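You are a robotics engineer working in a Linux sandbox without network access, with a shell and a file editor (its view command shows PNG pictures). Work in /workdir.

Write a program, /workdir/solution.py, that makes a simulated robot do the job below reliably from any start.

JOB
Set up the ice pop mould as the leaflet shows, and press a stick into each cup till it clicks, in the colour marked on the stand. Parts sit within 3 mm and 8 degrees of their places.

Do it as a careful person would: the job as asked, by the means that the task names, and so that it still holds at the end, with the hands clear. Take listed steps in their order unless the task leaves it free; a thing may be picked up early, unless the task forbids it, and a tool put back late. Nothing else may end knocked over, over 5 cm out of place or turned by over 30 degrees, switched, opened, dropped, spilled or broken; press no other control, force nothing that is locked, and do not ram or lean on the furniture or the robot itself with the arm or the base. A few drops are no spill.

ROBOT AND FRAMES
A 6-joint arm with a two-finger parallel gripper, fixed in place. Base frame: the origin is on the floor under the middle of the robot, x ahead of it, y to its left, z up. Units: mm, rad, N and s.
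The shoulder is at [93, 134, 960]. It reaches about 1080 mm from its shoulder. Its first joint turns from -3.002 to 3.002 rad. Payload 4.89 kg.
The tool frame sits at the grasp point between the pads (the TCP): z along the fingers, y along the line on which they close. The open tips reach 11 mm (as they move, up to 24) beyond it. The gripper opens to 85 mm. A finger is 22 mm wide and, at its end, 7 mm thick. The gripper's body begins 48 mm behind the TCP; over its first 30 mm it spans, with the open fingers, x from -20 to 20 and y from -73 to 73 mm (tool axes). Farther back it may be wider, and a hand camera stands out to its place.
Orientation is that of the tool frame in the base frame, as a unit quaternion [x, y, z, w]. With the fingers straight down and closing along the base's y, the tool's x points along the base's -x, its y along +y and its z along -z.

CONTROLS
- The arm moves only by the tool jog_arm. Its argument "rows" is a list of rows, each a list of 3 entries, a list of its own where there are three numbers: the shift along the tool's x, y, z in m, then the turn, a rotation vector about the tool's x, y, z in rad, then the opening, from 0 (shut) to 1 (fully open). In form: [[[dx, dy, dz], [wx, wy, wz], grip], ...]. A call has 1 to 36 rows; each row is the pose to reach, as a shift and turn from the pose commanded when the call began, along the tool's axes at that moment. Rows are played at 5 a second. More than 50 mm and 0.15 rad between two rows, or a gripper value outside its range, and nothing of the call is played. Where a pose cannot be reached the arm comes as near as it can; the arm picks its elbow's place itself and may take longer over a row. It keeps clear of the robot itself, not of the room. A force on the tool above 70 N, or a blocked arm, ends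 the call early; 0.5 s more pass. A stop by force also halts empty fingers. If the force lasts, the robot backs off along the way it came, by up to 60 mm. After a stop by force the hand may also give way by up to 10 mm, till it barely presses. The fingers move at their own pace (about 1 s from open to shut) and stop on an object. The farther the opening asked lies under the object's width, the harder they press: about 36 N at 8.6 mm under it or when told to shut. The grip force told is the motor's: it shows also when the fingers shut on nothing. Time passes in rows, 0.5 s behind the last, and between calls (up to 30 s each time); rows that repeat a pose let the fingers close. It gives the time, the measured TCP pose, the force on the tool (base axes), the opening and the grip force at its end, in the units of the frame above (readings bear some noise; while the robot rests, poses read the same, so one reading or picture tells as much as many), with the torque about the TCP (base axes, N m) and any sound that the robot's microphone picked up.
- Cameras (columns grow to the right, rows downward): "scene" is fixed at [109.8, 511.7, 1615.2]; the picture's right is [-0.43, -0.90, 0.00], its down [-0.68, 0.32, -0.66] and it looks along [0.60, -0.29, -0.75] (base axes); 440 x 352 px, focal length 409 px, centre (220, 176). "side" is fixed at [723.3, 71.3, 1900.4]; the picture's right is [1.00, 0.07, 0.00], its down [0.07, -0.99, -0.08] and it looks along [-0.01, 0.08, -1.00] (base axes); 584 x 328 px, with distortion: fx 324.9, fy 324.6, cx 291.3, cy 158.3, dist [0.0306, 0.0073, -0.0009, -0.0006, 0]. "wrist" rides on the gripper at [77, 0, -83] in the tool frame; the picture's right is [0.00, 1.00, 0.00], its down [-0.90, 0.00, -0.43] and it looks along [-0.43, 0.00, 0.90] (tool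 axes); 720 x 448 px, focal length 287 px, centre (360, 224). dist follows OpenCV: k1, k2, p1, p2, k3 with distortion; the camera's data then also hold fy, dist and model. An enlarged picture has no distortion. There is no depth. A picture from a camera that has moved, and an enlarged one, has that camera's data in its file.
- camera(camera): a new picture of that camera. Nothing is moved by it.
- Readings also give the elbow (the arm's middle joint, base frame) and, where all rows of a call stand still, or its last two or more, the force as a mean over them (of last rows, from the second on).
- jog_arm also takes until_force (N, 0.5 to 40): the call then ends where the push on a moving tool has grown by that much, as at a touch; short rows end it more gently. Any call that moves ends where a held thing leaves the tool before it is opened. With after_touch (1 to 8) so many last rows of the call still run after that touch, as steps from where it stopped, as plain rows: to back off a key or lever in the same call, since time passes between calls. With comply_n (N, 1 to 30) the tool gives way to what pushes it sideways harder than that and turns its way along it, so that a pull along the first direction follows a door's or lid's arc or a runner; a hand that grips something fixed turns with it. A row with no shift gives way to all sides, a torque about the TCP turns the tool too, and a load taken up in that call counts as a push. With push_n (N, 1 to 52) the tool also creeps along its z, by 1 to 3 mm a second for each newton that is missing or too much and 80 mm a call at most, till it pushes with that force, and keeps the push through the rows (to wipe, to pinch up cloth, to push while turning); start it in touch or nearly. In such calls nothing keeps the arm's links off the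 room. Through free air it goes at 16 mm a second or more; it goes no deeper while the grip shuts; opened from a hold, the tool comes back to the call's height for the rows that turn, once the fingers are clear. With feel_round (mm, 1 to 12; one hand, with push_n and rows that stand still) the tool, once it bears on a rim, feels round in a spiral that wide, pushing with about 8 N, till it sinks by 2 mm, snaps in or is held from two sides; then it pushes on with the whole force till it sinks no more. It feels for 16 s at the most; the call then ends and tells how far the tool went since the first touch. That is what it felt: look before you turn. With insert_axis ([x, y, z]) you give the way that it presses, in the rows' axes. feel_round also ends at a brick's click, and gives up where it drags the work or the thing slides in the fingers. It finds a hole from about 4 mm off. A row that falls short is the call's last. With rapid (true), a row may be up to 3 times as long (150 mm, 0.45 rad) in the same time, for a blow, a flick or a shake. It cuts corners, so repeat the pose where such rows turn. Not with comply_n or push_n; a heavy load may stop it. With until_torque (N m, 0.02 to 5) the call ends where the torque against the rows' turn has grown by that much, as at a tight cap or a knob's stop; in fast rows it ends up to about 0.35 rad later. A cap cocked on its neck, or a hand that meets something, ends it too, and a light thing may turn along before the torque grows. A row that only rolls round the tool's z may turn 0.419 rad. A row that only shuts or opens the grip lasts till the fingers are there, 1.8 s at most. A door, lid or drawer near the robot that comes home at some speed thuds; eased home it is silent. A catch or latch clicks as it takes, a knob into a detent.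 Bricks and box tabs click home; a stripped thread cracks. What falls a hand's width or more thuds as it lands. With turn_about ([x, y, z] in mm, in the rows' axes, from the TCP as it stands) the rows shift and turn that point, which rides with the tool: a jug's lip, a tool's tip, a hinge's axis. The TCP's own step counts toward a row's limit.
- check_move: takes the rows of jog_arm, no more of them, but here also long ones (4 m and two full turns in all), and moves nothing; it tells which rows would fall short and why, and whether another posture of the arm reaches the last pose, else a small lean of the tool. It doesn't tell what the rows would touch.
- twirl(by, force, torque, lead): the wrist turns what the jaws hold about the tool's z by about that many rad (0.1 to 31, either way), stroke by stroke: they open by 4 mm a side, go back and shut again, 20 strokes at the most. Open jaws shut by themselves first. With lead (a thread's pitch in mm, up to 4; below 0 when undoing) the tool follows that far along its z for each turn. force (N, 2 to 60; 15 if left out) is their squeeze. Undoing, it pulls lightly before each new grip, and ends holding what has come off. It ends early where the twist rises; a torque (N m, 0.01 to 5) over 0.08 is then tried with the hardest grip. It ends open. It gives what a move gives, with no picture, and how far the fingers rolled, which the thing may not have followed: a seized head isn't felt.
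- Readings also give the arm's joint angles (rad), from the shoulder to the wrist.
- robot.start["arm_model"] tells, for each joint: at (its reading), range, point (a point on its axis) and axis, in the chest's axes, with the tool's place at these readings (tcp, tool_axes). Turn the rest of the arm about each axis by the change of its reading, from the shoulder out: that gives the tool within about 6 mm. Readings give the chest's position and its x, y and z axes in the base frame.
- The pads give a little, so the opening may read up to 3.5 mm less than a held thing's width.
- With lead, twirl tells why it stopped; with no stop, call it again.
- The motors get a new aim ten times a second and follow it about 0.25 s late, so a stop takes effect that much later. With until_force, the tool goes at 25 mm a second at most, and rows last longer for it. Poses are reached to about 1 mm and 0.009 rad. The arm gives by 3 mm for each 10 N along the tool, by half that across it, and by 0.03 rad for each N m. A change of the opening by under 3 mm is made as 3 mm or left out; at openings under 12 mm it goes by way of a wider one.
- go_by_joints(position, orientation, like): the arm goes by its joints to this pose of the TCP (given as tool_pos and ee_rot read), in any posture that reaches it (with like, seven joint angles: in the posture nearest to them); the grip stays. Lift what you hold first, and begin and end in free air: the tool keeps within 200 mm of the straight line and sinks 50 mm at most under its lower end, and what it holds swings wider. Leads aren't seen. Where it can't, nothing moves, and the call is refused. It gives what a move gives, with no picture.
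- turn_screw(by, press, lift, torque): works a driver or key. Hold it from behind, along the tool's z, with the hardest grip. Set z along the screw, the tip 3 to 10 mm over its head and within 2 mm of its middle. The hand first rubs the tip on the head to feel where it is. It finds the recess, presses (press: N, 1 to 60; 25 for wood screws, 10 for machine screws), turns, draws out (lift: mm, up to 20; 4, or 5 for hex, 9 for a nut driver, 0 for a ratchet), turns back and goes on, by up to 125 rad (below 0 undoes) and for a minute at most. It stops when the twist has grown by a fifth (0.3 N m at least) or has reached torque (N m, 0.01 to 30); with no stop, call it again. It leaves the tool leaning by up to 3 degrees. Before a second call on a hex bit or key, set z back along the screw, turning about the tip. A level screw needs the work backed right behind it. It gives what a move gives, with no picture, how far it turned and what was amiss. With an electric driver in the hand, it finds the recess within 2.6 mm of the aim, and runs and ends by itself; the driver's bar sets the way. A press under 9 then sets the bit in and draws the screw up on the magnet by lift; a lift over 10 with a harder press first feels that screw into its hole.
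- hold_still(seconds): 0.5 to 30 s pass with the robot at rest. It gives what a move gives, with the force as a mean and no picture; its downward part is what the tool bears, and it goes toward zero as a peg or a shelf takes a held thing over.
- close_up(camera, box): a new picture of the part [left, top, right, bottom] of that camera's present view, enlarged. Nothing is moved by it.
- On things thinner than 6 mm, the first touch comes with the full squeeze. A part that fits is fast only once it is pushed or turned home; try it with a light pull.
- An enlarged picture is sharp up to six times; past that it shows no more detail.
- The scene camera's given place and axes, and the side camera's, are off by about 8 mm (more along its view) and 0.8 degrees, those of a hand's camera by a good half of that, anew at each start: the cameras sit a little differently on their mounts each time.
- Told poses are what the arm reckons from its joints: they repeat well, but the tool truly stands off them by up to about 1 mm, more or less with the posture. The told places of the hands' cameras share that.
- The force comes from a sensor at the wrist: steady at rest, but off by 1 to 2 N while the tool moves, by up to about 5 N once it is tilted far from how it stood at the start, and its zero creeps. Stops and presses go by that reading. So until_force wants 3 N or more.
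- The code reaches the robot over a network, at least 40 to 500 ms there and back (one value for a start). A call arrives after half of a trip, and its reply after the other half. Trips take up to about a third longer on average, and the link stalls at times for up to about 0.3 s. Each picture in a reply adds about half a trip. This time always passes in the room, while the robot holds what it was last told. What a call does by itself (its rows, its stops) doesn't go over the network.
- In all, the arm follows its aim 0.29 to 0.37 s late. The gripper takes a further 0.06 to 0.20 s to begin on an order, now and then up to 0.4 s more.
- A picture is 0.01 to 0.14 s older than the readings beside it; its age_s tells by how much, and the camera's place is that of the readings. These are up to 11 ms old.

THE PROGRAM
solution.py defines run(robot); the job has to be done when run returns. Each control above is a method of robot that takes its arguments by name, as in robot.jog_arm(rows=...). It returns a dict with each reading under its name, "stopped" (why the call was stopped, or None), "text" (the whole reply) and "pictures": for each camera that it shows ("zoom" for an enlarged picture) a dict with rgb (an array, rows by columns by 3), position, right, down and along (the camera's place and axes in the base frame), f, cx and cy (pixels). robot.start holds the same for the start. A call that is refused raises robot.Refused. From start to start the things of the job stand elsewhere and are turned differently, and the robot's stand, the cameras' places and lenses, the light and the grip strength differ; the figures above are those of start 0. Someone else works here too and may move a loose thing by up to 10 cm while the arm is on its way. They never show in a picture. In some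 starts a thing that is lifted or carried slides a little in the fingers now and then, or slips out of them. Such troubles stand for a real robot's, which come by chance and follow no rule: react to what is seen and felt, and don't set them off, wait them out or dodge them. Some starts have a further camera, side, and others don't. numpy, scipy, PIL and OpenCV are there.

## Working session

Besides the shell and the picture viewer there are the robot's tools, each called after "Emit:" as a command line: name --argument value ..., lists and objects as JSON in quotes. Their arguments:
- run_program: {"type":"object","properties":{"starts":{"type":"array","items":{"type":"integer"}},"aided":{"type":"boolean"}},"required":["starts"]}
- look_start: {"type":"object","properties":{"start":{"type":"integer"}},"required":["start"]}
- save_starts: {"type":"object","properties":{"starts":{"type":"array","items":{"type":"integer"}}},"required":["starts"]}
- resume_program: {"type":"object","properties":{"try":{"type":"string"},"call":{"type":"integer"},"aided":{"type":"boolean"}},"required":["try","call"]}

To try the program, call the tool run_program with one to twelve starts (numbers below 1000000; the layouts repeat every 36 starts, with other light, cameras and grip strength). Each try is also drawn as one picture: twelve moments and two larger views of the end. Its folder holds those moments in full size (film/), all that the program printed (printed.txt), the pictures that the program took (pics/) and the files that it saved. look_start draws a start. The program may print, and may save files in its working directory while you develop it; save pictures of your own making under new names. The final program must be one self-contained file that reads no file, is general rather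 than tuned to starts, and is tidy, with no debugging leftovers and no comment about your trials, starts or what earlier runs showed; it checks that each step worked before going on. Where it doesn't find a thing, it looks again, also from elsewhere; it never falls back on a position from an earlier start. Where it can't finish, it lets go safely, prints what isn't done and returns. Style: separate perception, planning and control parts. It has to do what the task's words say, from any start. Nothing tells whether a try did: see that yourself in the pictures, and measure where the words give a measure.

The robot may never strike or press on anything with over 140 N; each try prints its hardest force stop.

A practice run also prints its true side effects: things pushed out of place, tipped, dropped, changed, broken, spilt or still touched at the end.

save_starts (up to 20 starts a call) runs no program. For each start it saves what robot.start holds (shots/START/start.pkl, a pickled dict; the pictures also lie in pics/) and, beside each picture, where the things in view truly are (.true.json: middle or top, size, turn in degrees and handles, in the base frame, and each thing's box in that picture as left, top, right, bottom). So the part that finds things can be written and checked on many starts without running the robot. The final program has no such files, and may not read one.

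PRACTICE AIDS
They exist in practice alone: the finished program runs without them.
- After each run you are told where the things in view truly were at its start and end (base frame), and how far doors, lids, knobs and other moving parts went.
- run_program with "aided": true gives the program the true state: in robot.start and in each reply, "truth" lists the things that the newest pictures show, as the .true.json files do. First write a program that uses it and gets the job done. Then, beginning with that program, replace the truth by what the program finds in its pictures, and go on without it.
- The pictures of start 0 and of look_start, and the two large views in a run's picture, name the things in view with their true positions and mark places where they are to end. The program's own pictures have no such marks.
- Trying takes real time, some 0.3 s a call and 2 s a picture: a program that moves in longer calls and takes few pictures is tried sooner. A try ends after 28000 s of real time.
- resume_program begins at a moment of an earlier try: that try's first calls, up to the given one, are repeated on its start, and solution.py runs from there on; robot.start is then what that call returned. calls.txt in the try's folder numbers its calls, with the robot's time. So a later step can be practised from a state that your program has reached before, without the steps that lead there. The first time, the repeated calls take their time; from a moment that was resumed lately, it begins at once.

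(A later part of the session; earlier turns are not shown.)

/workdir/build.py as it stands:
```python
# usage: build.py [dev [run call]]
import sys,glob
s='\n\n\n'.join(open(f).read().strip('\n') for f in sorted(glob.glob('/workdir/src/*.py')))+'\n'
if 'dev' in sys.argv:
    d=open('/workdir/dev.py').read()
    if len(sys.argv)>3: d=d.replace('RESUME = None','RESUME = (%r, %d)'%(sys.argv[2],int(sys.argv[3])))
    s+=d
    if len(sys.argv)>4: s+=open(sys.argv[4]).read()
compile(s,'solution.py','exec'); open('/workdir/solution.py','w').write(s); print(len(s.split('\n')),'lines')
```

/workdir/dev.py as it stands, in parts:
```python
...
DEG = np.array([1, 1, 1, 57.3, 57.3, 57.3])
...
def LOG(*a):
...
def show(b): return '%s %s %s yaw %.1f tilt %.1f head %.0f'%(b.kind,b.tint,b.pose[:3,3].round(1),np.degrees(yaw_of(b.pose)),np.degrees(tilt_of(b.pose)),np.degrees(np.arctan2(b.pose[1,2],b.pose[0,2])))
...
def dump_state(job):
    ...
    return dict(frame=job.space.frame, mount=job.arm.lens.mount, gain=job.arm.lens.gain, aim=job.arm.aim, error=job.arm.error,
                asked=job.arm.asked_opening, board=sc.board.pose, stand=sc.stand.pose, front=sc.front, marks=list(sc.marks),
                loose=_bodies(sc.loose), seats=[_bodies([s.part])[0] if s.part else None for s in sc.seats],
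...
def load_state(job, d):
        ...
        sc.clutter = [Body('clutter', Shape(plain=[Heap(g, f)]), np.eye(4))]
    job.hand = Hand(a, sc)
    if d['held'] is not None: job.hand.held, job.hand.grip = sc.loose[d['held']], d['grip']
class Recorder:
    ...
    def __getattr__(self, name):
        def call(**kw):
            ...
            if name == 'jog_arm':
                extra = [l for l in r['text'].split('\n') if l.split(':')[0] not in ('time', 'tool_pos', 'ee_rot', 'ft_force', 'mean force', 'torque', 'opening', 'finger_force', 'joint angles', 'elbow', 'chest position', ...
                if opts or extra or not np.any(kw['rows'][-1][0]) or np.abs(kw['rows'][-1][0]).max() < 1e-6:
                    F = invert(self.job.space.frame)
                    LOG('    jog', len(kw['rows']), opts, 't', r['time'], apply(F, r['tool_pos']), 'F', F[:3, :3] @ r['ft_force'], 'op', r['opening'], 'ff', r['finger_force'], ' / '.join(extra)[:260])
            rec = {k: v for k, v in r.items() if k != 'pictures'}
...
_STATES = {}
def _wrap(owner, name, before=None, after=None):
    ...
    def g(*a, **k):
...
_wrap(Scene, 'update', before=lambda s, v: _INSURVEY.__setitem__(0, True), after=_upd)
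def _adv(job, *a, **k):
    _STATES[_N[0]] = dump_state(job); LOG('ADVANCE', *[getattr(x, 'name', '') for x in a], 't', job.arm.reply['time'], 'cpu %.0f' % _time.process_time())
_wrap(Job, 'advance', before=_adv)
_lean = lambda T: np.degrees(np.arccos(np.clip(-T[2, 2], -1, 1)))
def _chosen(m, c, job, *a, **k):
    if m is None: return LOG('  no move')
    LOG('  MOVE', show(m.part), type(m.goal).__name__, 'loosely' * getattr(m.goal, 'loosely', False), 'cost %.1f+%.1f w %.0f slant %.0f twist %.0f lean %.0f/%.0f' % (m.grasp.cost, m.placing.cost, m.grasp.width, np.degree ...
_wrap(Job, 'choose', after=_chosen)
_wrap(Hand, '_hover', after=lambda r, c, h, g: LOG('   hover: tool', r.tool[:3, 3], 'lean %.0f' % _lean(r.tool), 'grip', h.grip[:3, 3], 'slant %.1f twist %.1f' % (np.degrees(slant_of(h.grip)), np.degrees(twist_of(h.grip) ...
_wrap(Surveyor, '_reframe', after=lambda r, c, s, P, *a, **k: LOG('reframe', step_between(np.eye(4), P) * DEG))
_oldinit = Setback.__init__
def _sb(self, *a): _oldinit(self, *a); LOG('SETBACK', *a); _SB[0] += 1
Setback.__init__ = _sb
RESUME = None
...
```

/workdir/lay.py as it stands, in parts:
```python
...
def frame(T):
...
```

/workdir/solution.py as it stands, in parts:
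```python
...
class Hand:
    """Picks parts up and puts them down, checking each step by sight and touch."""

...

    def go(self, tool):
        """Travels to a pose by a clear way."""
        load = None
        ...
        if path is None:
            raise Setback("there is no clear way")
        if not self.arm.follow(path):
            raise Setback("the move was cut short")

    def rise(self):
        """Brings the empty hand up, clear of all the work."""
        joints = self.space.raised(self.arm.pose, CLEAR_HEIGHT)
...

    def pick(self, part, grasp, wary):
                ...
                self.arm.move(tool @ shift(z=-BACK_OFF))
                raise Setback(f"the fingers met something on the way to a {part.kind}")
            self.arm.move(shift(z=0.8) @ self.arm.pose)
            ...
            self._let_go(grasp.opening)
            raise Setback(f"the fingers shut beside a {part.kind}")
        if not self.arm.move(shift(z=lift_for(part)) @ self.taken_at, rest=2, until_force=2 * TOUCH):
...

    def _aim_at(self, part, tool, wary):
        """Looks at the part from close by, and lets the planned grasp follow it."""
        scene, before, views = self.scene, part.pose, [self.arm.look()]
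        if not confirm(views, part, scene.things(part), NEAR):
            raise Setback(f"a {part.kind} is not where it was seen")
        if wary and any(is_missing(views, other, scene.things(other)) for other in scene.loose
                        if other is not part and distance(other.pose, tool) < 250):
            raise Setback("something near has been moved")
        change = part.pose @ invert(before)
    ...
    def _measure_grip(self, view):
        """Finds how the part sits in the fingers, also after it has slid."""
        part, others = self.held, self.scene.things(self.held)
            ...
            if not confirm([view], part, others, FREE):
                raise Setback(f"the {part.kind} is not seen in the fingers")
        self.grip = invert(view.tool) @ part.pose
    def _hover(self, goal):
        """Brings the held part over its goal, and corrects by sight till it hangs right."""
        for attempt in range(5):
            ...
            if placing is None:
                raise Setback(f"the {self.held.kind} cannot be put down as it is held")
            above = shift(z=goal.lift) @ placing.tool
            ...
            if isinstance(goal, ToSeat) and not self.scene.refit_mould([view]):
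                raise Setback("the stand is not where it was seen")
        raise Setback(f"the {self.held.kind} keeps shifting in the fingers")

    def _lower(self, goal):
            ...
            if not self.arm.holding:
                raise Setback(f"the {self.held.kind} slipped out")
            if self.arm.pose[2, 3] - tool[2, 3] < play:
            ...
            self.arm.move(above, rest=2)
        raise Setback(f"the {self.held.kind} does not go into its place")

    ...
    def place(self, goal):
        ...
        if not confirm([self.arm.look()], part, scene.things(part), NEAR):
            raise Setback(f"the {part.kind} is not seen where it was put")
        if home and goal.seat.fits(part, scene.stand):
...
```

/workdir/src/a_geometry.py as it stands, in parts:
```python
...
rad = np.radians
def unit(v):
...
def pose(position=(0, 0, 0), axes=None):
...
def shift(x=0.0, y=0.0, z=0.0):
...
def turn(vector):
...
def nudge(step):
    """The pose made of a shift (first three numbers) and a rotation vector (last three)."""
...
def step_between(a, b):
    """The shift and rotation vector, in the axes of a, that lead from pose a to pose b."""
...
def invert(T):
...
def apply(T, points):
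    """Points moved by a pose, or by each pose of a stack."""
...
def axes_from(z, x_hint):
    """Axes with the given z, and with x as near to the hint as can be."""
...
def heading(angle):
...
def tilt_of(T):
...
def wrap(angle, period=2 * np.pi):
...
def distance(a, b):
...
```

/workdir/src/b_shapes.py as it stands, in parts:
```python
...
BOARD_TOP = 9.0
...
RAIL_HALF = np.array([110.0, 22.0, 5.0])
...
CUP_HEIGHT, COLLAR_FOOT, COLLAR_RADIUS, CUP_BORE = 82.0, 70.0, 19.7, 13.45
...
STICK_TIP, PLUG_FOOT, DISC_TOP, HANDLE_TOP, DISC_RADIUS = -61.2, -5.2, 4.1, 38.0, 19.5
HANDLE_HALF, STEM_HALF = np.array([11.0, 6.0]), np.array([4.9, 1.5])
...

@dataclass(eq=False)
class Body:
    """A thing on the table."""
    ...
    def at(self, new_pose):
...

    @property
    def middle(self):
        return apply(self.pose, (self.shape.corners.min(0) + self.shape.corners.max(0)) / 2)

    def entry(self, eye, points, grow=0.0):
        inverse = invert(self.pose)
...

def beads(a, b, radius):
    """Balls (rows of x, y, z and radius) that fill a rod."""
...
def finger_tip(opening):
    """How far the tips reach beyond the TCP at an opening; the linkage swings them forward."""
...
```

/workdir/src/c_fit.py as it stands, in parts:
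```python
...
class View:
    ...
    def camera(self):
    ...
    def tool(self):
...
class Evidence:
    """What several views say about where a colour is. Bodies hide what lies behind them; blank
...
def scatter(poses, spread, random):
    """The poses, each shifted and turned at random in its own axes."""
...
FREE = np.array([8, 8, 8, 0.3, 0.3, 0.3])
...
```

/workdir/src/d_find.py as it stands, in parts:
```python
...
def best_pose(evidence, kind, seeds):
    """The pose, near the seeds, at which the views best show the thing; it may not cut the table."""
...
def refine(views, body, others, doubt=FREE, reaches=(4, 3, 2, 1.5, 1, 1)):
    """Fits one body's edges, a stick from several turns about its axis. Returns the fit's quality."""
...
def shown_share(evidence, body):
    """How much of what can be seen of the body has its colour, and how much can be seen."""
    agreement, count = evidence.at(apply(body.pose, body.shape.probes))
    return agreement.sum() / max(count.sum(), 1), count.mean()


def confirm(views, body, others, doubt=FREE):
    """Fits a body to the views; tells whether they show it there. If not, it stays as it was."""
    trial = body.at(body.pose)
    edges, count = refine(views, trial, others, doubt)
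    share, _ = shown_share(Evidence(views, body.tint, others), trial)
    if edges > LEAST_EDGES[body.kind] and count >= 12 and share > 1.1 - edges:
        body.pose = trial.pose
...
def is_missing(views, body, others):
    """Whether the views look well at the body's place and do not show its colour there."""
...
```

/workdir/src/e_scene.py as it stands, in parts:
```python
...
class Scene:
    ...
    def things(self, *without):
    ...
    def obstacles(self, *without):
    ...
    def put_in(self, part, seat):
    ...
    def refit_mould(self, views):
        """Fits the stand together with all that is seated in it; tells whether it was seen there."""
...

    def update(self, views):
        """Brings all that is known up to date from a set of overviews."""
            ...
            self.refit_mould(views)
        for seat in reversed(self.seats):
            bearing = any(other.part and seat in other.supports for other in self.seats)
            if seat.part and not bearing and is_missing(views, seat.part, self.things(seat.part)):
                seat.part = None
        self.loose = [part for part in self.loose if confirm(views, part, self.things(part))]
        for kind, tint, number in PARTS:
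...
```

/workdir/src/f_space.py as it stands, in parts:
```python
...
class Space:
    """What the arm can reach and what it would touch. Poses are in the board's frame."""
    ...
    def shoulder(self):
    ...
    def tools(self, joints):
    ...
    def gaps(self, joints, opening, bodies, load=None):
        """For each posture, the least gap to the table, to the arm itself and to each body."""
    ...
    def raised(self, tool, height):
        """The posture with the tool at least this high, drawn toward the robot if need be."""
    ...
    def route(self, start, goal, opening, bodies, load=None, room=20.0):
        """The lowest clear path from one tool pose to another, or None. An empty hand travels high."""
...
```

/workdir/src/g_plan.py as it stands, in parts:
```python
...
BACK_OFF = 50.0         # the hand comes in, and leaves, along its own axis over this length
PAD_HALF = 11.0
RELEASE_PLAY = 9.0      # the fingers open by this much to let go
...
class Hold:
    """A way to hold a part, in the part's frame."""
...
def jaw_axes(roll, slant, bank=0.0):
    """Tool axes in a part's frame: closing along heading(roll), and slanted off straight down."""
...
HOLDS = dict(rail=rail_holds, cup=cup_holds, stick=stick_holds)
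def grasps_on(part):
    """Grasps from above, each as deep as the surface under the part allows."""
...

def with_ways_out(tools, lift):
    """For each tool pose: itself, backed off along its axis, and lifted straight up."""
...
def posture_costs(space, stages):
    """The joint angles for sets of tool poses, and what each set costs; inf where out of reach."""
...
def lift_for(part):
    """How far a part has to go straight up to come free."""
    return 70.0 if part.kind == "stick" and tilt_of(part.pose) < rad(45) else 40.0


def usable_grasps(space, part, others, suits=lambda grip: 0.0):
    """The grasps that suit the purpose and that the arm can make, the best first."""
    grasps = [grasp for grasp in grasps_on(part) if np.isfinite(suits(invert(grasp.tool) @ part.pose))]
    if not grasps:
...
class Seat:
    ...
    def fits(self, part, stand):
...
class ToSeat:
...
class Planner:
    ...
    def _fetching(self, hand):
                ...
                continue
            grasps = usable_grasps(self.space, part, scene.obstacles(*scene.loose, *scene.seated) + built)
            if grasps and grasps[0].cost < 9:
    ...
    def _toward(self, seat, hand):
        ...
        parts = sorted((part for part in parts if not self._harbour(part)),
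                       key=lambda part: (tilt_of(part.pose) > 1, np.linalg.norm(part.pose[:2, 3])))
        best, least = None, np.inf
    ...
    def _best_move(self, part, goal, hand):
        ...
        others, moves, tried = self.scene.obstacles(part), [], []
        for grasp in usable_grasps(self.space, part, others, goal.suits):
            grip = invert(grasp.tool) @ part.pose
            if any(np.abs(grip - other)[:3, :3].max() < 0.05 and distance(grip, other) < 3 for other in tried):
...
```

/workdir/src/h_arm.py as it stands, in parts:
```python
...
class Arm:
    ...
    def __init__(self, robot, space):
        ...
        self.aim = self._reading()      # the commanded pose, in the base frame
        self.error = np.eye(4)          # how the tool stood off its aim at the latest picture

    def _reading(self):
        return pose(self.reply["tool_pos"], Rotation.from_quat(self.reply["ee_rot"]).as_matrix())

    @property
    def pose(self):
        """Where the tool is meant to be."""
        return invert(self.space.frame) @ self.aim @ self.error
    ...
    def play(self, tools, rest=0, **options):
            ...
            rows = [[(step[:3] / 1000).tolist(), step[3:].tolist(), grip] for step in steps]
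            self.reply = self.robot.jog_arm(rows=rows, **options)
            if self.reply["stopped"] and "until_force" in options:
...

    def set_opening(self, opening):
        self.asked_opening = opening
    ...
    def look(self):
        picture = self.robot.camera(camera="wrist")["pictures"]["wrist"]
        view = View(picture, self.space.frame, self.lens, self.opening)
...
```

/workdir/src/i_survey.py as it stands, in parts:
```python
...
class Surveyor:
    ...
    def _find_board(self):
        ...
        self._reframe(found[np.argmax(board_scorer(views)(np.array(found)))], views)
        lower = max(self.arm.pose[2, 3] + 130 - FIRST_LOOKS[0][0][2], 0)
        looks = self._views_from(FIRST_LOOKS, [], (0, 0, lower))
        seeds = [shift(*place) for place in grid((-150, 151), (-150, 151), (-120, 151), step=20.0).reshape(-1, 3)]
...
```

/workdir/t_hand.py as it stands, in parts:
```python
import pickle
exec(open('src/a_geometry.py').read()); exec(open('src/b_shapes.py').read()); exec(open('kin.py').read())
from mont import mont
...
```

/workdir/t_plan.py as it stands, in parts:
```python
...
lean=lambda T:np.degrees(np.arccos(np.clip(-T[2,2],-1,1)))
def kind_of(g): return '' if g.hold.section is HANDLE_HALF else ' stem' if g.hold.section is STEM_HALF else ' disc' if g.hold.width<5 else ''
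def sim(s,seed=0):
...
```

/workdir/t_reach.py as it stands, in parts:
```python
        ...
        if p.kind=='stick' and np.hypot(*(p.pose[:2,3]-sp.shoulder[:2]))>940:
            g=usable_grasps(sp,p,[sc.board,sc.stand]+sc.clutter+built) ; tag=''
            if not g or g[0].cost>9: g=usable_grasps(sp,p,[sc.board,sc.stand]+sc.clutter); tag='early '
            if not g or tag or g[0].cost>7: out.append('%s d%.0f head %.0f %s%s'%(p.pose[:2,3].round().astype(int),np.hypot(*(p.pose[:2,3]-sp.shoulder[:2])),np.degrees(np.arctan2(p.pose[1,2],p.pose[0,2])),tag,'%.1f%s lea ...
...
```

```bash
cd /workdir; cat > t_dense.py <<'E'
__name__='x'; exec(open('/workdir/t_plan.py').read())
rnd=np.random.default_rng(0)
def holds(kind,n,spin,bank):
    for _ in range(n):
        roll=rnd.uniform(0,2*np.pi); s=turn(rnd.uniform(-1,1)*rad(spin)*Z)[:3,:3]; 
        if kind=='disc':
            axes=np.column_stack([np.cross(Z,-heading(roll)),Z,-heading(roll)])@turn(rnd.uniform(-1,1)*rad(bank)*X)[:3,:3]@s
            yield Hold(DISC_RADIUS*heading(roll)+2*Z,axes,4.1+22*abs(s[0,1]),5,0)
        else:
            sl=rad(rnd.uniform(20,160)); across=np.abs(heading(roll)[:2]); axes=jaw_axes(roll,sl)@s
            if kind=='stem':
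                z=rnd.uniform(-56,-20); yield Hold((0,0,z),axes,2*STEM_HALF@across+22*abs(s[0,1]),rnd.uniform(3,7),0,STEM_HALF)
            else:
                z=rnd.uniform(20,34); yield Hold((0,0,z),axes,2*(HANDLE_HALF-1)@across+2+22*abs(s[0,1]),rnd.uniform(3,9),0,HANDLE_HALF)
for a in sys.argv[1:]:
    s,x,y=a.split(','); sp,sc,pl=load(*map(int,s.split(':'))); x,y=float(x),float(y)
    part=min(sc.loose,key=lambda b:np.hypot(*(b.pose[:2,3]-(x,y)))); others=[sc.board]+sc.clutter
    print(s,show(part),'shoulder',sp.shoulder.round())
    for kind,spin,bank in (('disc',0,0),('disc',0,15),('disc',20,15),('stem',0,0),('stem',25,0),('handle',0,0),('handle',25,0)):
        HOLDS['stick']=lambda r:holds(kind,6000,spin,bank)
        G=grasps_on(part); J,c=posture_costs(sp,with_ways_out(np.array([g.tool for g in G]),40)); ok=np.flatnonzero(np.isfinite(c))
        if not len(ok): print('  ',kind,spin,bank,'unreachable'); continue
        op=np.array([G[i].opening for i in ok]); g0=sp.gaps(J[ok,0],op,others+[part]); g1=sp.gaps(J[ok,1],op,others)
        m=np.minimum(g0[:,1:4].min(1),g1.min(1)); m[(g0[:,-1]<0)|(g0[:,0]<0.8)]=-99; k=np.argmax(m); g=G[ok[k]]
        print('  ',kind,spin,bank,'gap %.1f'%m[k],np.round(g.hold.point),'op',g.opening,'lean %.0f dir %.0f'%(lean(g.tool),np.degrees(np.arctan2(g.tool[1,2],g.tool[0,2]))),'elbow %.2f'%J[ok[k],0,2],'n>1:',(m>1).sum())
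E
export OMP_NUM_THREADS=1 OPENBLAS_NUM_THREADS=1; time (python3 t_dense.py 14,368,3 12,375,92 2,361,19 > v/p1.txt 2>&1 &  python3 t_dense.py 7,414,142 9,354,7 > v/p2.txt 2>&1; wait); cat v/p1.txt v/p2.txt
```

```text
14 stick green [368.    3.5  20.4] yaw -83 tilt 107.6 head -95 shoulder [-417. -649.  221.]
   disc 0 0 gap -1.4 [19.  6.  2.] op 12 lean 22 dir 48 elbow 0.21 n>1: 0
   disc 0 15 gap 10.4 [19.  2.  2.] op 12 lean 33 dir 83 elbow 0.20 n>1: 118
   disc 20 15 gap 11.8 [19.  3.  2.] op 24 lean 30 dir 77 elbow 0.24 n>1: 118
   stem 0 0 gap -6.6 [  0.   0. -26.] op 12 lean 42 dir 81 elbow 0.21 n>1: 0
   stem 25 0 gap -5.7 [  0.   0. -25.] op 22 lean 50 dir 85 elbow 0.24 n>1: 0
   handle 0 0 gap -9.0 [ 0.  0. 21.] op 22 lean 52 dir 96 elbow 0.33 n>1: 0
   handle 25 0 gap -8.3 [ 0.  0. 22.] op 28 lean 56 dir 97 elbow 0.26 n>1: 0
12 stick green [375.5  91.6  18.6] yaw 92 tilt 107.7 head 104 shoulder [-467. -548.  221.]
   disc 0 0 gap -25.6 [ 10. -17.   2.] op 18 lean 57 dir 2 elbow 0.16 n>1: 0
   disc 0 15 gap -15.4 [ 12. -15.   2.] op 18 lean 50 dir 3 elbow 0.18 n>1: 0
   disc 20 15 gap 0.4 [ 14. -14.   2.] op 24 lean 40 dir 11 elbow 0.17 n>1: 0
   stem 0 0 gap 3.9 [  0.   0. -56.] op 16 lean 61 dir 82 elbow 0.16 n>1: 4
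   stem 25 0 gap -1.1 [  0.   0. -38.] op 24 lean 47 dir 74 elbow 0.26 n>1: 0
   handle 0 0 unreachable
   handle 25 0 unreachable
2 stick red [361.6  19.3  18.7] yaw -22 tilt 105.0 head 100 shoulder [-469. -597.  221.]
   disc 0 0 gap -16.9 [-19.   6.   2.] op 18 lean 43 dir -7 elbow 0.16 n>1: 0
   disc 0 15 gap -16.9 [-18.   6.   2.] op 18 lean 45 dir -7 elbow 0.19 n>1: 0
   disc 20 15 gap -13.0 [-19.   4.   2.] op 24 lean 36 dir 0 elbow 0.18 n>1: 0
   stem 0 0 gap 6.2 [  0.   0. -52.] op 14 lean 62 dir 81 elbow 0.51 n>1: 22
   stem 25 0 gap 6.5 [  0.   0. -56.] op 12 lean 57 dir 85 elbow 0.47 n>1: 32
   handle 0 0 gap -27.7 [ 0.  0. 21.] op 22 lean 32 dir 28 elbow 0.25 n>1: 0
   handle 25 0 unreachable
7 stick green [413.9 142.4  19.2] yaw -66 tilt 104.0 head -173 shoulder [-368. -597.  220.]
   disc 0 0 unreachable
   disc 0 15 gap 23.6 [-8. 18.  2.] op 18 lean 40 dir 54 elbow 0.19 n>1: 230
   disc 20 15 gap 23.7 [-6. 18.  2.] op 22 lean 41 dir 62 elbow 0.17 n>1: 218
   stem 0 0 unreachable
   stem 25 0 unreachable
   handle 0 0 unreachable
   handle 25 0 gap 5.4 [ 0.  0. 31.] op 36 lean 45 dir 20 elbow 0.31 n>1: 7
9 stick red [353.7   6.7  19.6] yaw -163 tilt 107.0 head 17 shoulder [-518. -546.  220.]
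   disc 0 0 unreachable
   disc 0 15 unreachable
   disc 20 15 unreachable
   stem 0 0 gap -11.8 [  0.   0. -47.] op 10 lean 19 dir 8 elbow 0.32 n>1: 0
   stem 25 0 gap -14.5 [  0.   0. -42.] op 12 lean 20 dir 6 elbow 0.25 n>1: 0
   handle 0 0 gap -99.0 [ 0.  0. 28.] op 20 lean 44 dir 20 elbow 0.40 n>1: 0
   handle 25 0 gap -99.0 [ 0.  0. 31.] op 20 lean 43 dir 18 elbow 0.33 n>1: 0
real	0m23.745s
user	0m32.015s
sys	0m0.823s
```

```bash
cd /workdir; python3 - <<'E'
import re
def sub(f,old,new,cnt=1):
    s=open(f).read(); assert old in s,(f,old); open(f,'w').write(s.replace(old,new) if cnt==0 else s.replace(old,new,cnt))
g='src/g_plan.py'; s=open(g).read()
a,b=s.index('@dataclass\nclass Hold'),s.index('def with_ways_out')
s=s[:a]+'''# For each place of holding, the directions that may come to lie along the closing line, and the widths there.
HANDLE_FLATS = ((Y, 2 * HANDLE_HALF[1]), (X, 2 * HANDLE_HALF[0]))
STEM_FLATS = ((Y, 2 * STEM_HALF[1]), (X, 2 * STEM_HALF[0]))
DISC_FLATS = ((Z, DISC_TOP),)


@dataclass
class Hold:
    """A way to hold a part, in the part's frame."""
    point: tuple
    axes: np.ndarray
    width: float            # of the part between the pads
    depth: float            # how far the finger tips may go beyond the point
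    cost: float
    flats: tuple = ()

    def settled(self, grip, opening):
        """A part's pose in the tool once the pads have turned it flat between them; None if they have not."""
        direction, width = min(self.flats, key=lambda flat: abs(flat[1] - 1 - opening), default=(Y, np.inf))
        if not -3.5 < opening - width < 1.5:
            return None
        direction, point = grip[:3, :3] @ direction, apply(grip, self.point)
        axis = np.cross(direction, np.copysign(1, direction[1]) * Y)
        return pose(point * (1, 0, 1)) @ turn(unit(axis) * np.arccos(min(abs(direction[1]), 1))) @ pose(-point) @ grip


@dataclass
class Grasp:
    hold: Hold
    tool: np.ndarray
    opening: float          # of the fingers on the way in
    cost: float


def slant_of(grip):
    """The angle between the fingers and a held part's downward axis; grip is its pose in the tool."""
    return np.arccos(np.clip(-grip[2, 2], -1, 1))


def jaw_axes(roll, slant, bank=0.0):
    """Tool axes in a part's frame: closing along heading(roll), and slanted off straight down."""
    approach = np.sin(slant) * np.cross(Z, heading(roll)) - np.cos(slant) * Z
    return np.column_stack([np.cross(heading(roll), approach), heading(roll), approach]) @ turn(bank * X)[:3, :3]


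def rolls_of(part, step):
    """Turns about a part's axis; on a lying part, the first of them is level."""
    level = np.arctan2(part.pose[2, 0], -part.pose[2, 1]) if is_lying(part) else 0.0
    return level + rad(np.arange(0, 360, step))


def rail_holds(part):
    for x, slant, bank, depth in itertools.product((0, -25, 25, -55, 55, -80, 80), range(-50, 51, 10),
                                                   (0, -4, 4, -8, 8), (8.0, 3.5)):
        yield Hold((x, 0, 0), jaw_axes(np.pi / 2, rad(slant), rad(bank)), 2 * RAIL_HALF[1], depth,
                   (x / 45) ** 2 + (bank / 6) ** 2)


def cup_holds(part):
    for roll, slant in itertools.product(rolls_of(part, 15), rad(np.arange(0, 150, 10))):
        if slant < rad(75):
            yield Hold((0, 0, 77), jaw_axes(roll, slant), 2 * COLLAR_RADIUS, 5.0, 0.0)
        if slant > rad(45):
            yield Hold((0, 0, 45), jaw_axes(roll, slant), 29.0, 9.0, 0.5)


def handle_hold(roll, slant, z):
    across = np.abs(heading(roll)[:2])
    twist = np.arctan2(*across)
    depth = (z - DISC_TOP - 1.5 - PAD_HALF * np.sin(slant)) / max(np.cos(slant), 0.01)
    return Hold((0, 0, z), jaw_axes(roll, slant), 2 * (HANDLE_HALF - 1) @ across + 2, min(depth, 14),
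                0.8 * np.sin(2 * twist) ** 2 + 0.4 * np.sin(twist) + 0.03 * (z - 20), HANDLE_FLATS)


def stem_hold(roll, slant, z, depth=7.0):
    across = np.abs(heading(roll)[:2])
    return Hold((0, 0, z), jaw_axes(roll, slant), 2 * STEM_HALF @ across, depth, 2 - z / 50 - across[0] / 2, STEM_FLATS)


def rim_hold(roll, bank=0.0):
    axes = np.column_stack([np.cross(Z, -heading(roll)), Z, -heading(roll)]) @ turn(bank * X)[:3, :3]
    return Hold(DISC_RADIUS * heading(roll) + DISC_TOP / 2 * Z, axes, DISC_TOP, 5.0, 3.5 + 8 * abs(bank), DISC_FLATS)


def stick_holds(part):
    """By the handle; and, only to move a stick that lies badly, by the stem or by the disc's rim."""
    for roll, slant in itertools.product(rolls_of(part, 15), rad(np.arange(0, 160, 7.5))):
        yield from (handle_hold(roll, slant, z) for z in ((20, 28) if slant < rad(100) else (27,)))
        yield from (stem_hold(roll, slant, z) for z in (-25, -42) if slant > rad(75))
    yield from map(rim_hold, rolls_of(part, 7.5))


def last_resort_holds(part):
    """Closely spaced holds at the outermost places of a stick that is hard to get at."""
    for roll in rolls_of(part, 4):
        yield from (rim_hold(roll, bank) for bank in rad([-16, -12, -8, -4, 4, 8, 12, 16]))
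        yield from (stem_hold(roll, slant, z, 5.0) for slant in rad(np.arange(30, 166, 3)) for z in (-47, -55))


HOLDS = dict(rail=rail_holds, cup=cup_holds, stick=stick_holds)


def grasps_on(part, holds):
    """Grasps from above, each as deep as the surface under the part allows."""
    grasps = []
    for hold in holds(part):
        point, axes = apply(part.pose, hold.point), part.pose[:3, :3] @ hold.axes
        if axes[2, 2] > -0.4 or abs(axes[2, 1]) > 0.8:
            continue
        for play, extra in ((14.0, 0.0), (7.0, 0.8)):
            corner = PAD_HALF * abs(axes[2, 0]) + ((hold.width + play) / 2 + 7.5) * abs(axes[2, 1])
            depths = {min(hold.depth, (point[2] - floor - 1.8 - corner) / -axes[2, 2]) for floor in (0, BOARD_TOP)}
            for depth in (depth for depth in depths if depth >= 1):
                tool = pose(point + (depth - finger_tip(hold.width)) * axes[:, 2], axes)
                opening, cost = 2 * round((hold.width + play) / 2), hold.cost + extra + 2 * np.exp(-depth / 3)
                grasps += [Grasp(hold, either, opening, cost) for either in (tool, tool * (-1, -1, 1, 1))]
    return grasps


def followed(grasp, part, before):
    """The tool pose of a grasp that was planned when the part was thought to be at another pose."""
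    anchor = np.multiply(grasp.hold.point, (part.kind == "rail", 0, 1))
    old, new = apply(before, anchor), apply(part.pose, anchor)
    if is_lying(part) or part.kind != "stick":
        new[2] = old[2]
    a, b = (T[:2, 2 if is_lying(part) else 0] for T in (before, part.pose))
    swing = wrap(np.arctan2(b[1], b[0]) - np.arctan2(a[1], a[0]), np.pi)
    return pose(new) @ turn(swing * Z) @ pose(-old) @ grasp.tool


'''+s[b:]
s=s.replace('''return 70.0 if part.kind == "stick" and tilt_of(part.pose) < rad(45) else 40.0''','''return 70.0 if part.kind == "stick" and not is_lying(part) else 40.0''')
s=s.replace('''def usable_grasps(space, part, others, suits=lambda grip: 0.0):''','''def usable_grasps(space, part, others, holds, suits=lambda grip: 0.0):''')
s=s.replace("grasps_on(part) if np","grasps_on(part, holds) if np")
s=s.replace("scene.obstacles(*scene.loose, *scene.seated) + built)","scene.obstacles(*scene.loose, *scene.seated) + built, stick_holds)")
s=s.replace("(tilt_of(part.pose) > 1, np","(is_lying(part), np")
s=s.replace('''        for grasp in usable_grasps(self.space, part, others, goal.suits):
''','''        grasps = usable_grasps(self.space, part, others, HOLDS[part.kind], goal.suits)
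        if not grasps and part.kind == "stick" and isinstance(goal, ToParking):
            grasps = usable_grasps(self.space, part, others, last_resort_holds)
        for grasp in grasps:
''')
open(g,'w').write(s)
sub('src/b_shapes.py','''def beads(a, b, radius):''','''def is_lying(body):
    return tilt_of(body.pose) > rad(45)


def beads(a, b, radius):''')
sub('t_plan.py',"g.hold.section is HANDLE_HALF else ' stem' if g.hold.section is STEM_HALF","g.hold.flats is HANDLE_FLATS else ' stem' if g.hold.flats is STEM_FLATS")
sub('t_reach.py',"sc.clutter+built) ;","sc.clutter+built,stick_holds) ;")
sub('t_reach.py',"+sc.clutter); tag='early '","+sc.clutter,stick_holds); tag='early '\n            if not g: g=usable_grasps(sp,p,[sc.board,sc.stand]+sc.clutter,last_resort_holds); tag='last '")

# arm
h='src/h_arm.py'
sub(h,'''        self.error = np.eye(4)          # how the tool stood off its aim at the latest picture
''','''        self.error = np.eye(4)          # how the tool stood off its aim at the latest picture
        self.latched = False            # whether a push fit was last heard going home, or coming out

    def _listen(self, reply):
        for sound in str(reply.get("heard")).lower().split(","):
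            self.latched = "click" in sound or "snap" in sound or (self.latched and "pop" not in sound)
        return reply
''')
sub(h,'''    @property
    def clicked(self):
        return "click" in self.reply["text"].lower()
''','''    @property
    def push(self):
        """How hard the tool presses down."""
        return self.reply["ft_force"][2]
''')
sub(h,"self.reply = self.robot.jog_arm(rows=rows, **options)","self.reply = self._listen(self.robot.jog_arm(rows=rows, **options))")
sub(h,'''picture = self.robot.camera(camera="wrist")["pictures"]["wrist"]''','''picture = self._listen(self.robot.camera(camera="wrist"))["pictures"]["wrist"]''')
sub(h,'''    def set_opening(self, opening):''','''    def ease(self):
        """Stops pressing down, without leaving the place."""
        held_back = self._reading()[2, 3] - self.aim[2, 3]
        if held_back > 1:
            self.move(shift(z=held_back) @ self.pose, rest=1)

    def set_opening(self, opening):''')
# find
d='src/d_find.py'
sub(d,'''    return agreement.sum() / max(count.sum(), 1), count.mean()''','''    return (agreement.sum() + 0.6) / (count.sum() + 1), count.mean()''')
sub(d,'''def confirm(views, body, others, doubt=FREE):
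    """Fits a body to the views; tells whether they show it there. If not, it stays as it was."""
    trial = body.at(body.pose)
    edges, count = refine(views, trial, others, doubt)
    share, _ = shown_share(Evidence(views, body.tint, others), trial)
''','''def confirm(views, body, others, doubt=FREE, or_at=()):
    """Fits a body to the views, where it is thought to be or at other likely poses.
    Tells whether they show it there. If not, it stays as it was."""
    trials = [body.at(guess) for guess in (body.pose, *or_at)]
    (edges, count), trial = max(((refine(views, trial, others, doubt), trial) for trial in trials),
                                key=lambda result: result[0][0])
    share, _ = shown_share(Evidence(views, body.tint, others), trial)
''')
e='src/e_scene.py'
sub(e,'''    @property
    def complete(self):
        return len(self.loose + self.seated) >= len(self.seats) and all(self.marks)

''','')
sub(e,'''        for seat in reversed(self.seats):
            bearing = any(other.part and seat in other.supports for other in self.seats)
            if seat.part and not bearing and is_missing(views, seat.part, self.things(seat.part)):
                seat.part = None
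''','''        for seat in reversed(self.seats):
            if seat.part and not any(other.part and seat in other.supports for other in self.seats):
                self._check(views, seat)
''')
sub(e,'''    def update(self, views):''','''    def _check(self, views, seat):
        """Counts a seat as empty again if its part is gone or does not sit right."""
        others, trial = self.things(seat.part), seat.part.at(seat.part.pose)
        if confirm(views, trial, others):
            if not seat.fits(trial, self.stand):
                self.loose.append(trial)
                seat.part = None
        elif is_missing(views, trial, others):
            seat.part = None

    def update(self, views):''')
i='src/i_survey.py'
sub(i,"lower = max(","higher = max("); sub(i,"(0, 0, lower)","(0, 0, higher)")
E
cat > src/j_hand.py <<'E'
# ======================================================================================
# Control: taking and placing
# ======================================================================================

CLEAR_HEIGHT = 190.0
TOUCH = 5.0                                         # N; the push that counts as a touch
STEM_DRAG = 18.0                                    # N; more than the drag of a stem going into its cup
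PRESS_FORCES = (14.0, 24.0, 34.0, 42.0)             # N
SQUEEZE = dict(rail=7.0, cup=4.0, stick=30.0)       # the opening asked lies this far under the width
PLAY = dict(rail=3.0, cup=4.0, stick=46.0)          # first touched lower than this, a part has found its place
RETRY_OFFSETS = [(0, 0), (0, 0), (1.5, 0), (-1.5, 0), (0, 1.5), (0, -1.5)]
NEAR = np.array([2.5, 2.5, 2.5, 0.06, 0.06, 0.15])
IN_FINGERS = np.array([8, 8, 8, 0.3, 0.3, 0.06])


class Hand:
    """Picks parts up and puts them down, checking each step by sight and touch."""

    def __init__(self, arm, scene):
        self.arm, self.space, self.scene = arm, arm.space, scene
        self.held = self.grip = None    # the part in the fingers, and its pose in the tool frame
        self.grip_doubt = FREE
        self.lifted_from = None         # the tool's pose before the lift, while the part hangs free

    def make(self, move, wary):
        """Carries a move out. If wary, it first makes sure of the things round the part, too."""
        self._take(move.part, move.grasp, wary)
        if not move.goal.in_place:
            self._lift()
        self._measure_grip(self.arm.look())
        self._put(move.goal)

    def put_away(self):
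        """Lets go of whatever is still held, on free ground or where it came from, and rises."""
        if self.lifted_from is not None and self.arm.holding:
            with contextlib.suppress(Setback):
                self._put(ToParking(self.scene, self.space.shoulder))
        if self.lifted_from is not None and self.arm.holding:
            with contextlib.suppress(Setback):
                self._go(shift(z=lift_for(self.held) + 10) @ self.lifted_from)
            self.arm.move(shift(z=self.lifted_from[2, 3] - self.arm.pose[2, 3]) @ self.arm.pose, until_force=TOUCH)
        if self.held and self.arm.holding:
            self._let_go()
        self.held = self.lifted_from = None
        self._rise()

    def _go(self, tool):
        """Travels to a pose by a clear way."""
        path = self._route(tool)
        if path is None:
            raise Setback("there is no clear way")
        if not self.arm.follow(path):
            raise Setback("the move was cut short")

    def _route(self, tool):
        load = load_of(self.held, self.grip) if self.held else None
        return self.space.route(self.arm.pose, tool, self.arm.opening, self.scene.obstacles(self.held), load)

    def _rise(self):
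        """Brings the empty hand up, clear of all the work."""
        joints = self.space.raised(self.arm.pose, CLEAR_HEIGHT)
        if joints is not None and self.arm.pose[2, 3] < CLEAR_HEIGHT - 5:
            tool = self.space.tools(joints)[0]
            try:
                self._go(tool)
            except Setback:
                self.arm.move(tool, until_force=2 * TOUCH)

    def _take(self, part, grasp, wary):
        """Shuts the fingers on a part."""
        self.arm.set_opening(grasp.opening)
        self._go(grasp.tool @ shift(z=-BACK_OFF))
        tool = self._aim_at(part, grasp, wary)
        self.arm.move(tool @ shift(z=-BACK_OFF + 5))
        if not self.arm.move(tool, until_force=TOUCH):
            if distance(self.arm.pose, tool) > min(4, grasp.hold.depth - 2):
                self.arm.move(tool @ shift(z=-BACK_OFF))
                raise Setback(f"the fingers met something on the way to a {part.kind}")
            self.arm.move(shift(z=0.8) @ self.arm.pose)
        self.arm.latched = False
        self.arm.set_opening(max(grasp.hold.width - SQUEEZE[part.kind], 0))
        self.held, self.grip, self.grip_doubt = part, invert(self.arm.pose) @ part.pose, FREE
        if not self.arm.holding:
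            self._let_go(grasp.opening)
            raise Setback(f"the fingers shut beside a {part.kind}")
        settled = grasp.hold.settled(self.grip, self.arm.opening)
        if settled is not None:
            self.grip, self.grip_doubt = settled, FREE if grasp.hold.flats is DISC_FLATS else IN_FINGERS

    def _aim_at(self, part, grasp, wary):
        """Looks at the part from close by, and lets the planned grasp follow it."""
        scene, before, views = self.scene, part.pose, [self.arm.look()]
        if not confirm(views, part, scene.things(part), NEAR):
            raise Setback(f"a {part.kind} is not where it was seen")
        if wary and any(is_missing(views, other, scene.things(other)) for other in scene.loose
                        if other is not part and distance(other.pose, grasp.tool) < 250):
            raise Setback("something near has been moved")
        return followed(grasp, part, before)

    def _lift(self):
        start = self.arm.pose
        if not self.arm.move(shift(z=lift_for(self.held)) @ start, rest=2, until_force=2 * TOUCH):
            if self.arm.holding:
                self.arm.move(start, until_force=TOUCH)
            raise Setback(f"a {self.held.kind} did not come up")
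        self.lifted_from = start

    def _measure_grip(self, view):
        """Finds how the part sits in the fingers, also after it has slid."""
        part, others = self.held, self.scene.things(self.held)
        part.pose = view.tool @ self.grip
        if not confirm([view], part, others, self.grip_doubt):
            slides = scatter(np.tile(np.eye(4), (600, 1, 1)), (6, 1, 6, 0.03, 0.3, 0.03), np.random.default_rng(0))
            found = best_pose(Evidence([view], part.tint, others), part.kind, view.tool @ slides @ self.grip)
            part.pose = pose(found[:3, 3], axes_from(found[:3, 2], part.pose[:3, 0]))
            if not confirm([view], part, others, self.grip_doubt):
                raise Setback(f"the {part.kind} is not seen in the fingers")
        self.grip = invert(view.tool) @ part.pose

    def _placings(self, goal):
        return placings(self.space, self.held, self.grip, self.arm.opening, goal,
                        self.scene.obstacles(self.held), self.arm.pose)

    def _hover(self, goal):
        """Brings the held part over its goal, and corrects by sight till it hangs right."""
        for attempt in range(5):
            placing = next((placing for placing in self._placings(goal)[:8]
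                            if self._route(shift(z=goal.lift) @ placing.tool) is not None), None)
            if placing is None:
                raise Setback(f"the {self.held.kind} cannot be put down as it is held")
            above = shift(z=goal.lift) @ placing.tool
            off = np.abs(step_between(self.arm.pose, above))
            if attempt and off[:3].max() < 4 and off[3:].max() < 0.05:
                return placing
            self._go(above)
            view = self.arm.look()
            self._measure_grip(view)
            if isinstance(goal, ToSeat) and not self.scene.refit_mould([view]):
                raise Setback("the stand is not where it was seen")
        raise Setback(f"the {self.held.kind} keeps shifting in the fingers")

    def _lower(self, goal):
        """Lowers the held part till it has found its place; after a miss it looks and tries again."""
        for offset in RETRY_OFFSETS:
            placing = self._hover(goal)
            tool = shift(*offset) @ placing.tool
            above = shift(z=goal.lift) @ tool
            self.arm.move(above, rest=1)
            self.arm.move(shift(z=-1.5) @ tool, step=5.0, until_force=TOUCH)
            if not self.arm.holding:
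                raise Setback(f"the {self.held.kind} slipped out")
            play = 20.0
            if isinstance(goal, ToSeat):
                play = PLAY[self.held.kind] - goal.loosely * (placing.part[2, 3] - goal.place[2, 3])
            if self.arm.pose[2, 3] - tool[2, 3] < play:
                self.lifted_from = None
                return tool
            self.arm.move(above, rest=2)
        raise Setback(f"the {self.held.kind} does not go into its place")

    def _set_straight(self, goal):
        """Turns a stick that stands in its cup upright and the right way round, at its present height."""
        found = self._placings(goal)
        if not found:
            raise Setback("the stick cannot be turned as it is held")
        now = self.arm.pose @ self.grip
        way = step_between(now, shift(z=max(now[2, 3] - found[0].part[2, 3], 0)) @ found[0].part)
        path = [now @ nudge(share * way) @ invert(self.grip) for share in np.linspace(0, 1, 20)]
        if not self.arm.play(paced(path, 3.0), rest=1):
            raise Setback("the stick does not turn")
        return found[0].tool

    def _push_in(self, goal, tool):
        """Pushes a stick into its cup and then, unless it is to stay loose, harder and harder till it clicks."""
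        arm, seat = self.arm, goal.seat
        clicked_before = seat.clicked and goal.in_place
        if arm.pose[2, 3] > tool[2, 3] + 4:
            arm.move(tool, step=5.0, until_force=STEM_DRAG)
        for force in () if goal.loosely else PRESS_FORCES[:1 if clicked_before else None]:
            if not arm.latched:
                arm.move(shift(z=-0.5 * force) @ tool, step=2.0, until_force=float(np.clip(force - arm.push, 3, 40)))
        arm.ease()
        seat.clicked = clicked_before

    def _let_go(self, opening=None):
        self.held.pose = self.arm.pose @ self.grip
        self.held = self.lifted_from = None
        self.arm.set_opening(opening or self.arm.opening + RELEASE_PLAY)
        self.arm.move(self.arm.pose @ shift(z=-BACK_OFF), rest=2, until_force=2 * TOUCH)

    def _put(self, goal):
        """Puts the held part down at its goal, and makes sure that it is there."""
        part, scene, seating = self.held, self.scene, isinstance(goal, ToSeat)
        tool = self._set_straight(goal) if goal.in_place else self._lower(goal)
        if seating and part.kind == "stick":
            self._push_in(goal, tool)
        self._let_go()
        views, guesses = [self.arm.look()], []
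        if seating:
            goal.seat.clicked |= self.arm.latched
            guesses = [pose(goal.place[:3, 3], axes_from(Z, part.pose[:3, 0]))]
        if not confirm(views, part, scene.things(part), NEAR if seating else FREE, guesses):
            raise Setback(f"the {part.kind} is not seen where it was put")
        if seating and goal.seat.fits(part, scene.stand) and (part.kind != "stick" or goal.seat.clicked):
            scene.put_in(part, goal.seat)
        self._rise()
E
cat > src/k_job.py <<'E'
# ======================================================================================
# Control: the job
# ======================================================================================

MOST_SURVEYS = 3        # in a row, for a part that is not found or cannot be reached


class Job:
    """Works through the leaflet's steps. After any setback it looks again and plans anew."""

    def __init__(self, robot):
        self.robot, self.space = robot, Space(robot.start)
        self.arm = Arm(robot, self.space)
        self.surveyor = Surveyor(self.arm)
        self.steps = leaflet_steps()
        self.seats = [seat for step in self.steps for seat in step]
        self.scene = self.hand = self.planner = None
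        self.surveys = 0                # since the latest move

    def begin(self):
        self.scene = self.surveyor.first_survey(self.seats)
        self.hand = Hand(self.arm, self.scene)
        self.planner = Planner(self.space, self.scene, self.steps)
        self.surveys = 1

    def survey(self):
        self.surveyor.survey(self.scene)
        self.surveys += 1

    def advance(self, seat, move):
        """Makes one move toward filling the seat."""
        seat.attempts += 1
        move.part.tries += 1
        self.surveys = 0
        try:
            self.hand.make(move, wary=seat.setbacks < 2)
        except (Setback, self.robot.Refused) as setback:
            print(f"{seat.name}: {setback}")
            seat.setbacks += 1
            self.hand.put_away()
            self.survey()

    def work(self):
        """Fills the seats. The work is looked over before the first stick goes in, and at the end."""
        sticks_begun = False
        while (seats := self.planner.open_seats()) or not self.surveys:
            if not self.surveys and (not seats or seats[0].kind == "stick" and not sticks_begun):
                self.survey()
                continue
            sticks_begun |= seats[0].kind == "stick"
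            choice = self.planner.next_move(self.arm.pose)
            if choice:
                self.advance(*choice)
            elif self.surveys < MOST_SURVEYS:
                self.survey()
            else:
                for seat in seats:
                    print(f"{seat.name}: no way is found to bring a part there")
                    seat.attempts = MOST_ATTEMPTS

    def run(self):
        try:
            if not self.scene:
                self.begin()
            self.work()
        except (Setback, self.robot.Refused) as setback:
            print(f"The job is given up: {setback}")
        left = [seat.name for seat in self.seats if not seat.part]
        print(f"Not done: {', '.join(left)}." if left else "The mould is set up.")


def run(robot):
    Job(robot).run()
E
python3 - <<'E'
d=open('/workdir/dev.py').read()
a,b=d.index("def _adv("),d.index("_wrap(Surveyor")
d=d[:a]+'''_lean = lambda T: np.degrees(np.arccos(np.clip(-T[2, 2], -1, 1)))
def _adv(job, seat, m):
    _STATES[_N[0]] = dump_state(job); grip = invert(m.grasp.tool) @ m.part.pose; f = m.grasp.hold.flats
    LOG('ADVANCE', seat.name, 't', job.arm.reply['time'], 'cpu %.0f' % _time.process_time(), '|', show(m.part), '->', type(m.goal).__name__ + ' loosely' * m.goal.loosely + ' in place' * m.goal.in_place,
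        'stem' * (f is STEM_FLATS) + 'disc' * (f is DISC_FLATS), 'cost %.1f+%.1f w %.0f slant %.0f lean %.0f/%.0f' % (m.grasp.cost, m.placing.cost, m.grasp.hold.width, np.degrees(slant_of(grip)), _lean(m.grasp.tool), _lean(m.placing.tool)))
_wrap(Job, 'advance', before=_adv)
_wrap(Planner, 'next_move', after=lambda r, c, *a: r is None and LOG('NO MOVE'))
_wrap(Scene, 'put_in', after=lambda r, c, s, p, seat: LOG('  SEATED', seat.name))
_wrap(Hand, '_hover', after=lambda r, c, h, g: LOG('   hover: tool', r.tool[:3, 3], 'part', r.part[:3, 3], 'lean %.0f' % _lean(r.tool), 'grip', h.grip[:3, 3], 'slant %.1f' % np.degrees(slant_of(h.grip)), 'off', step_between(h.arm.pose, shift(z=g.lift) @ r.tool) * DEG))
'''+d[b:]
d=d.replace("job.hand = Hand(a, sc)","job.hand = Hand(a, sc); job.planner = Planner(job.space, sc, job.steps); job.surveys = 1\n    for s, c in zip(sc.seats, d.get('clicked', [])): s.clicked = c")
d=d.replace("marks=list(sc.marks),","marks=list(sc.marks), clicked=[s.clicked for s in sc.seats],")
d=d.replace("'chest position', 'chest axes') and","'chest position', 'chest axes', 'truth') and").replace("' / '.join(extra)[:260]","' / '.join(e.replace('the force on the tool changed by as much as was asked', 'force').split('; the commanded')[0] for e in extra)[:200]")
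open('/workdir/dev.py','w').write(d)
E
export OMP_NUM_THREADS=1 OPENBLAS_NUM_THREADS=1; time python3 t_reach.py 2 7 9 12 14; python3 build.py dev 011_start0 162
```

```text
2 [362  19] d1034 head 100 last 6.0 stem lean 61 | [254 182] d1063 head -50 early 5.7 stem lean 43
7 [414 142] d1076 head -173 last 7.9 disc lean 43
9 [354   7] d1032 head 17 last NONE
12 [375  92] d1057 head 104 last 8.1 stem lean 60
14 [368   3] d1020 head -95 last 7.8 disc lean 30
2138 lines
real	0m11.050s
user	0m10.537s
sys	0m0.285s
```

Emit:
resume_program --try "011_start0" --call 162 --aided true

```text
start 0: the program ran to its end; ended at 873 s after 216 calls; force stops 0; side effects: none; picture: runs/017_start0/film.png
truly, at the start (base frame, mm): blue rail middle [655.0, 464.0, 766.0], turned -45.0 degrees; blue rail middle [973.0, 146.0, 766.0], turned -45.0 degrees; mould cup middle [529.0, 569.0, 781.0], turned -155.0 degrees; mould cup middle [440.0, 391.0, 781.0], turned -31.0 degrees; mould cup middle [542.0, 260.0, 781.0], turned 57.0 degrees; mould cup middle [514.0, 332.0, 781.0], turned 67.0 degrees; mould cup middle [563.0, 405.0, 790.0], turned 180.0 degrees; mould cup middle [629.0, 195.0, 781.0], turned 18.0 degrees; red pop stick middle [1008.0, -37.0, 758.0], turned 29.0 degrees; yellow pop stick middle [785.0, 22.0, 763.0], turned -101.0 degrees; green pop stick middle [955.0, 13.0, 802.0], turned -128.0 degrees; red pop stick middle [969.0, -91.0, 763.0], turned -71.0 degrees; yellow pop stick middle [884.0, 127.0, 804.0], turned -45.0 degrees; green pop stick middle [898.0, 64.0, 799.0], turned 147.0 degrees; mould stand middle [742.0, 233.0, 794.0], turned -45.0 degrees; mould board middle [767.0, 258.0, 775.0], turned -45.0 degrees
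truly, at the end (base frame, mm): blue rail middle [765.0, 256.0, 828.0], turned -45.0 degrees; blue rail middle [721.0, 211.0, 828.0], turned 135.0 degrees; mould cup middle [761.0, 172.0, 804.0], turned 147.0 degrees; mould cup middle [682.0, 250.0, 804.0], turned 11.0 degrees; mould cup middle [722.0, 212.0, 804.0], turned 99.0 degrees; mould cup middle [804.0, 217.0, 804.0], turned 61.0 degrees; mould cup middle [765.0, 257.0, 804.0], turned -176.0 degrees; mould cup middle [726.0, 296.0, 804.0], turned -8.0 degrees; red pop stick middle [683.0, 250.0, 834.0], turned -45.0 degrees; yellow pop stick middle [722.0, 213.0, 834.0], turned -46.0 degrees; green pop stick middle [761.0, 172.0, 834.0], turned -44.0 degrees; red pop stick middle [726.0, 296.0, 834.0], turned -45.0 degrees; yellow pop stick middle [765.0, 257.0, 833.0], turned -47.0 degrees; green pop stick middle [805.0, 217.0, 833.0], turned 134.0 degrees; mould stand middle [743.0, 234.0, 794.0], turned -45.0 degrees; mould board middle [767.0, 258.0, 775.0], turned -45.0 degrees
The mould is set up.
```

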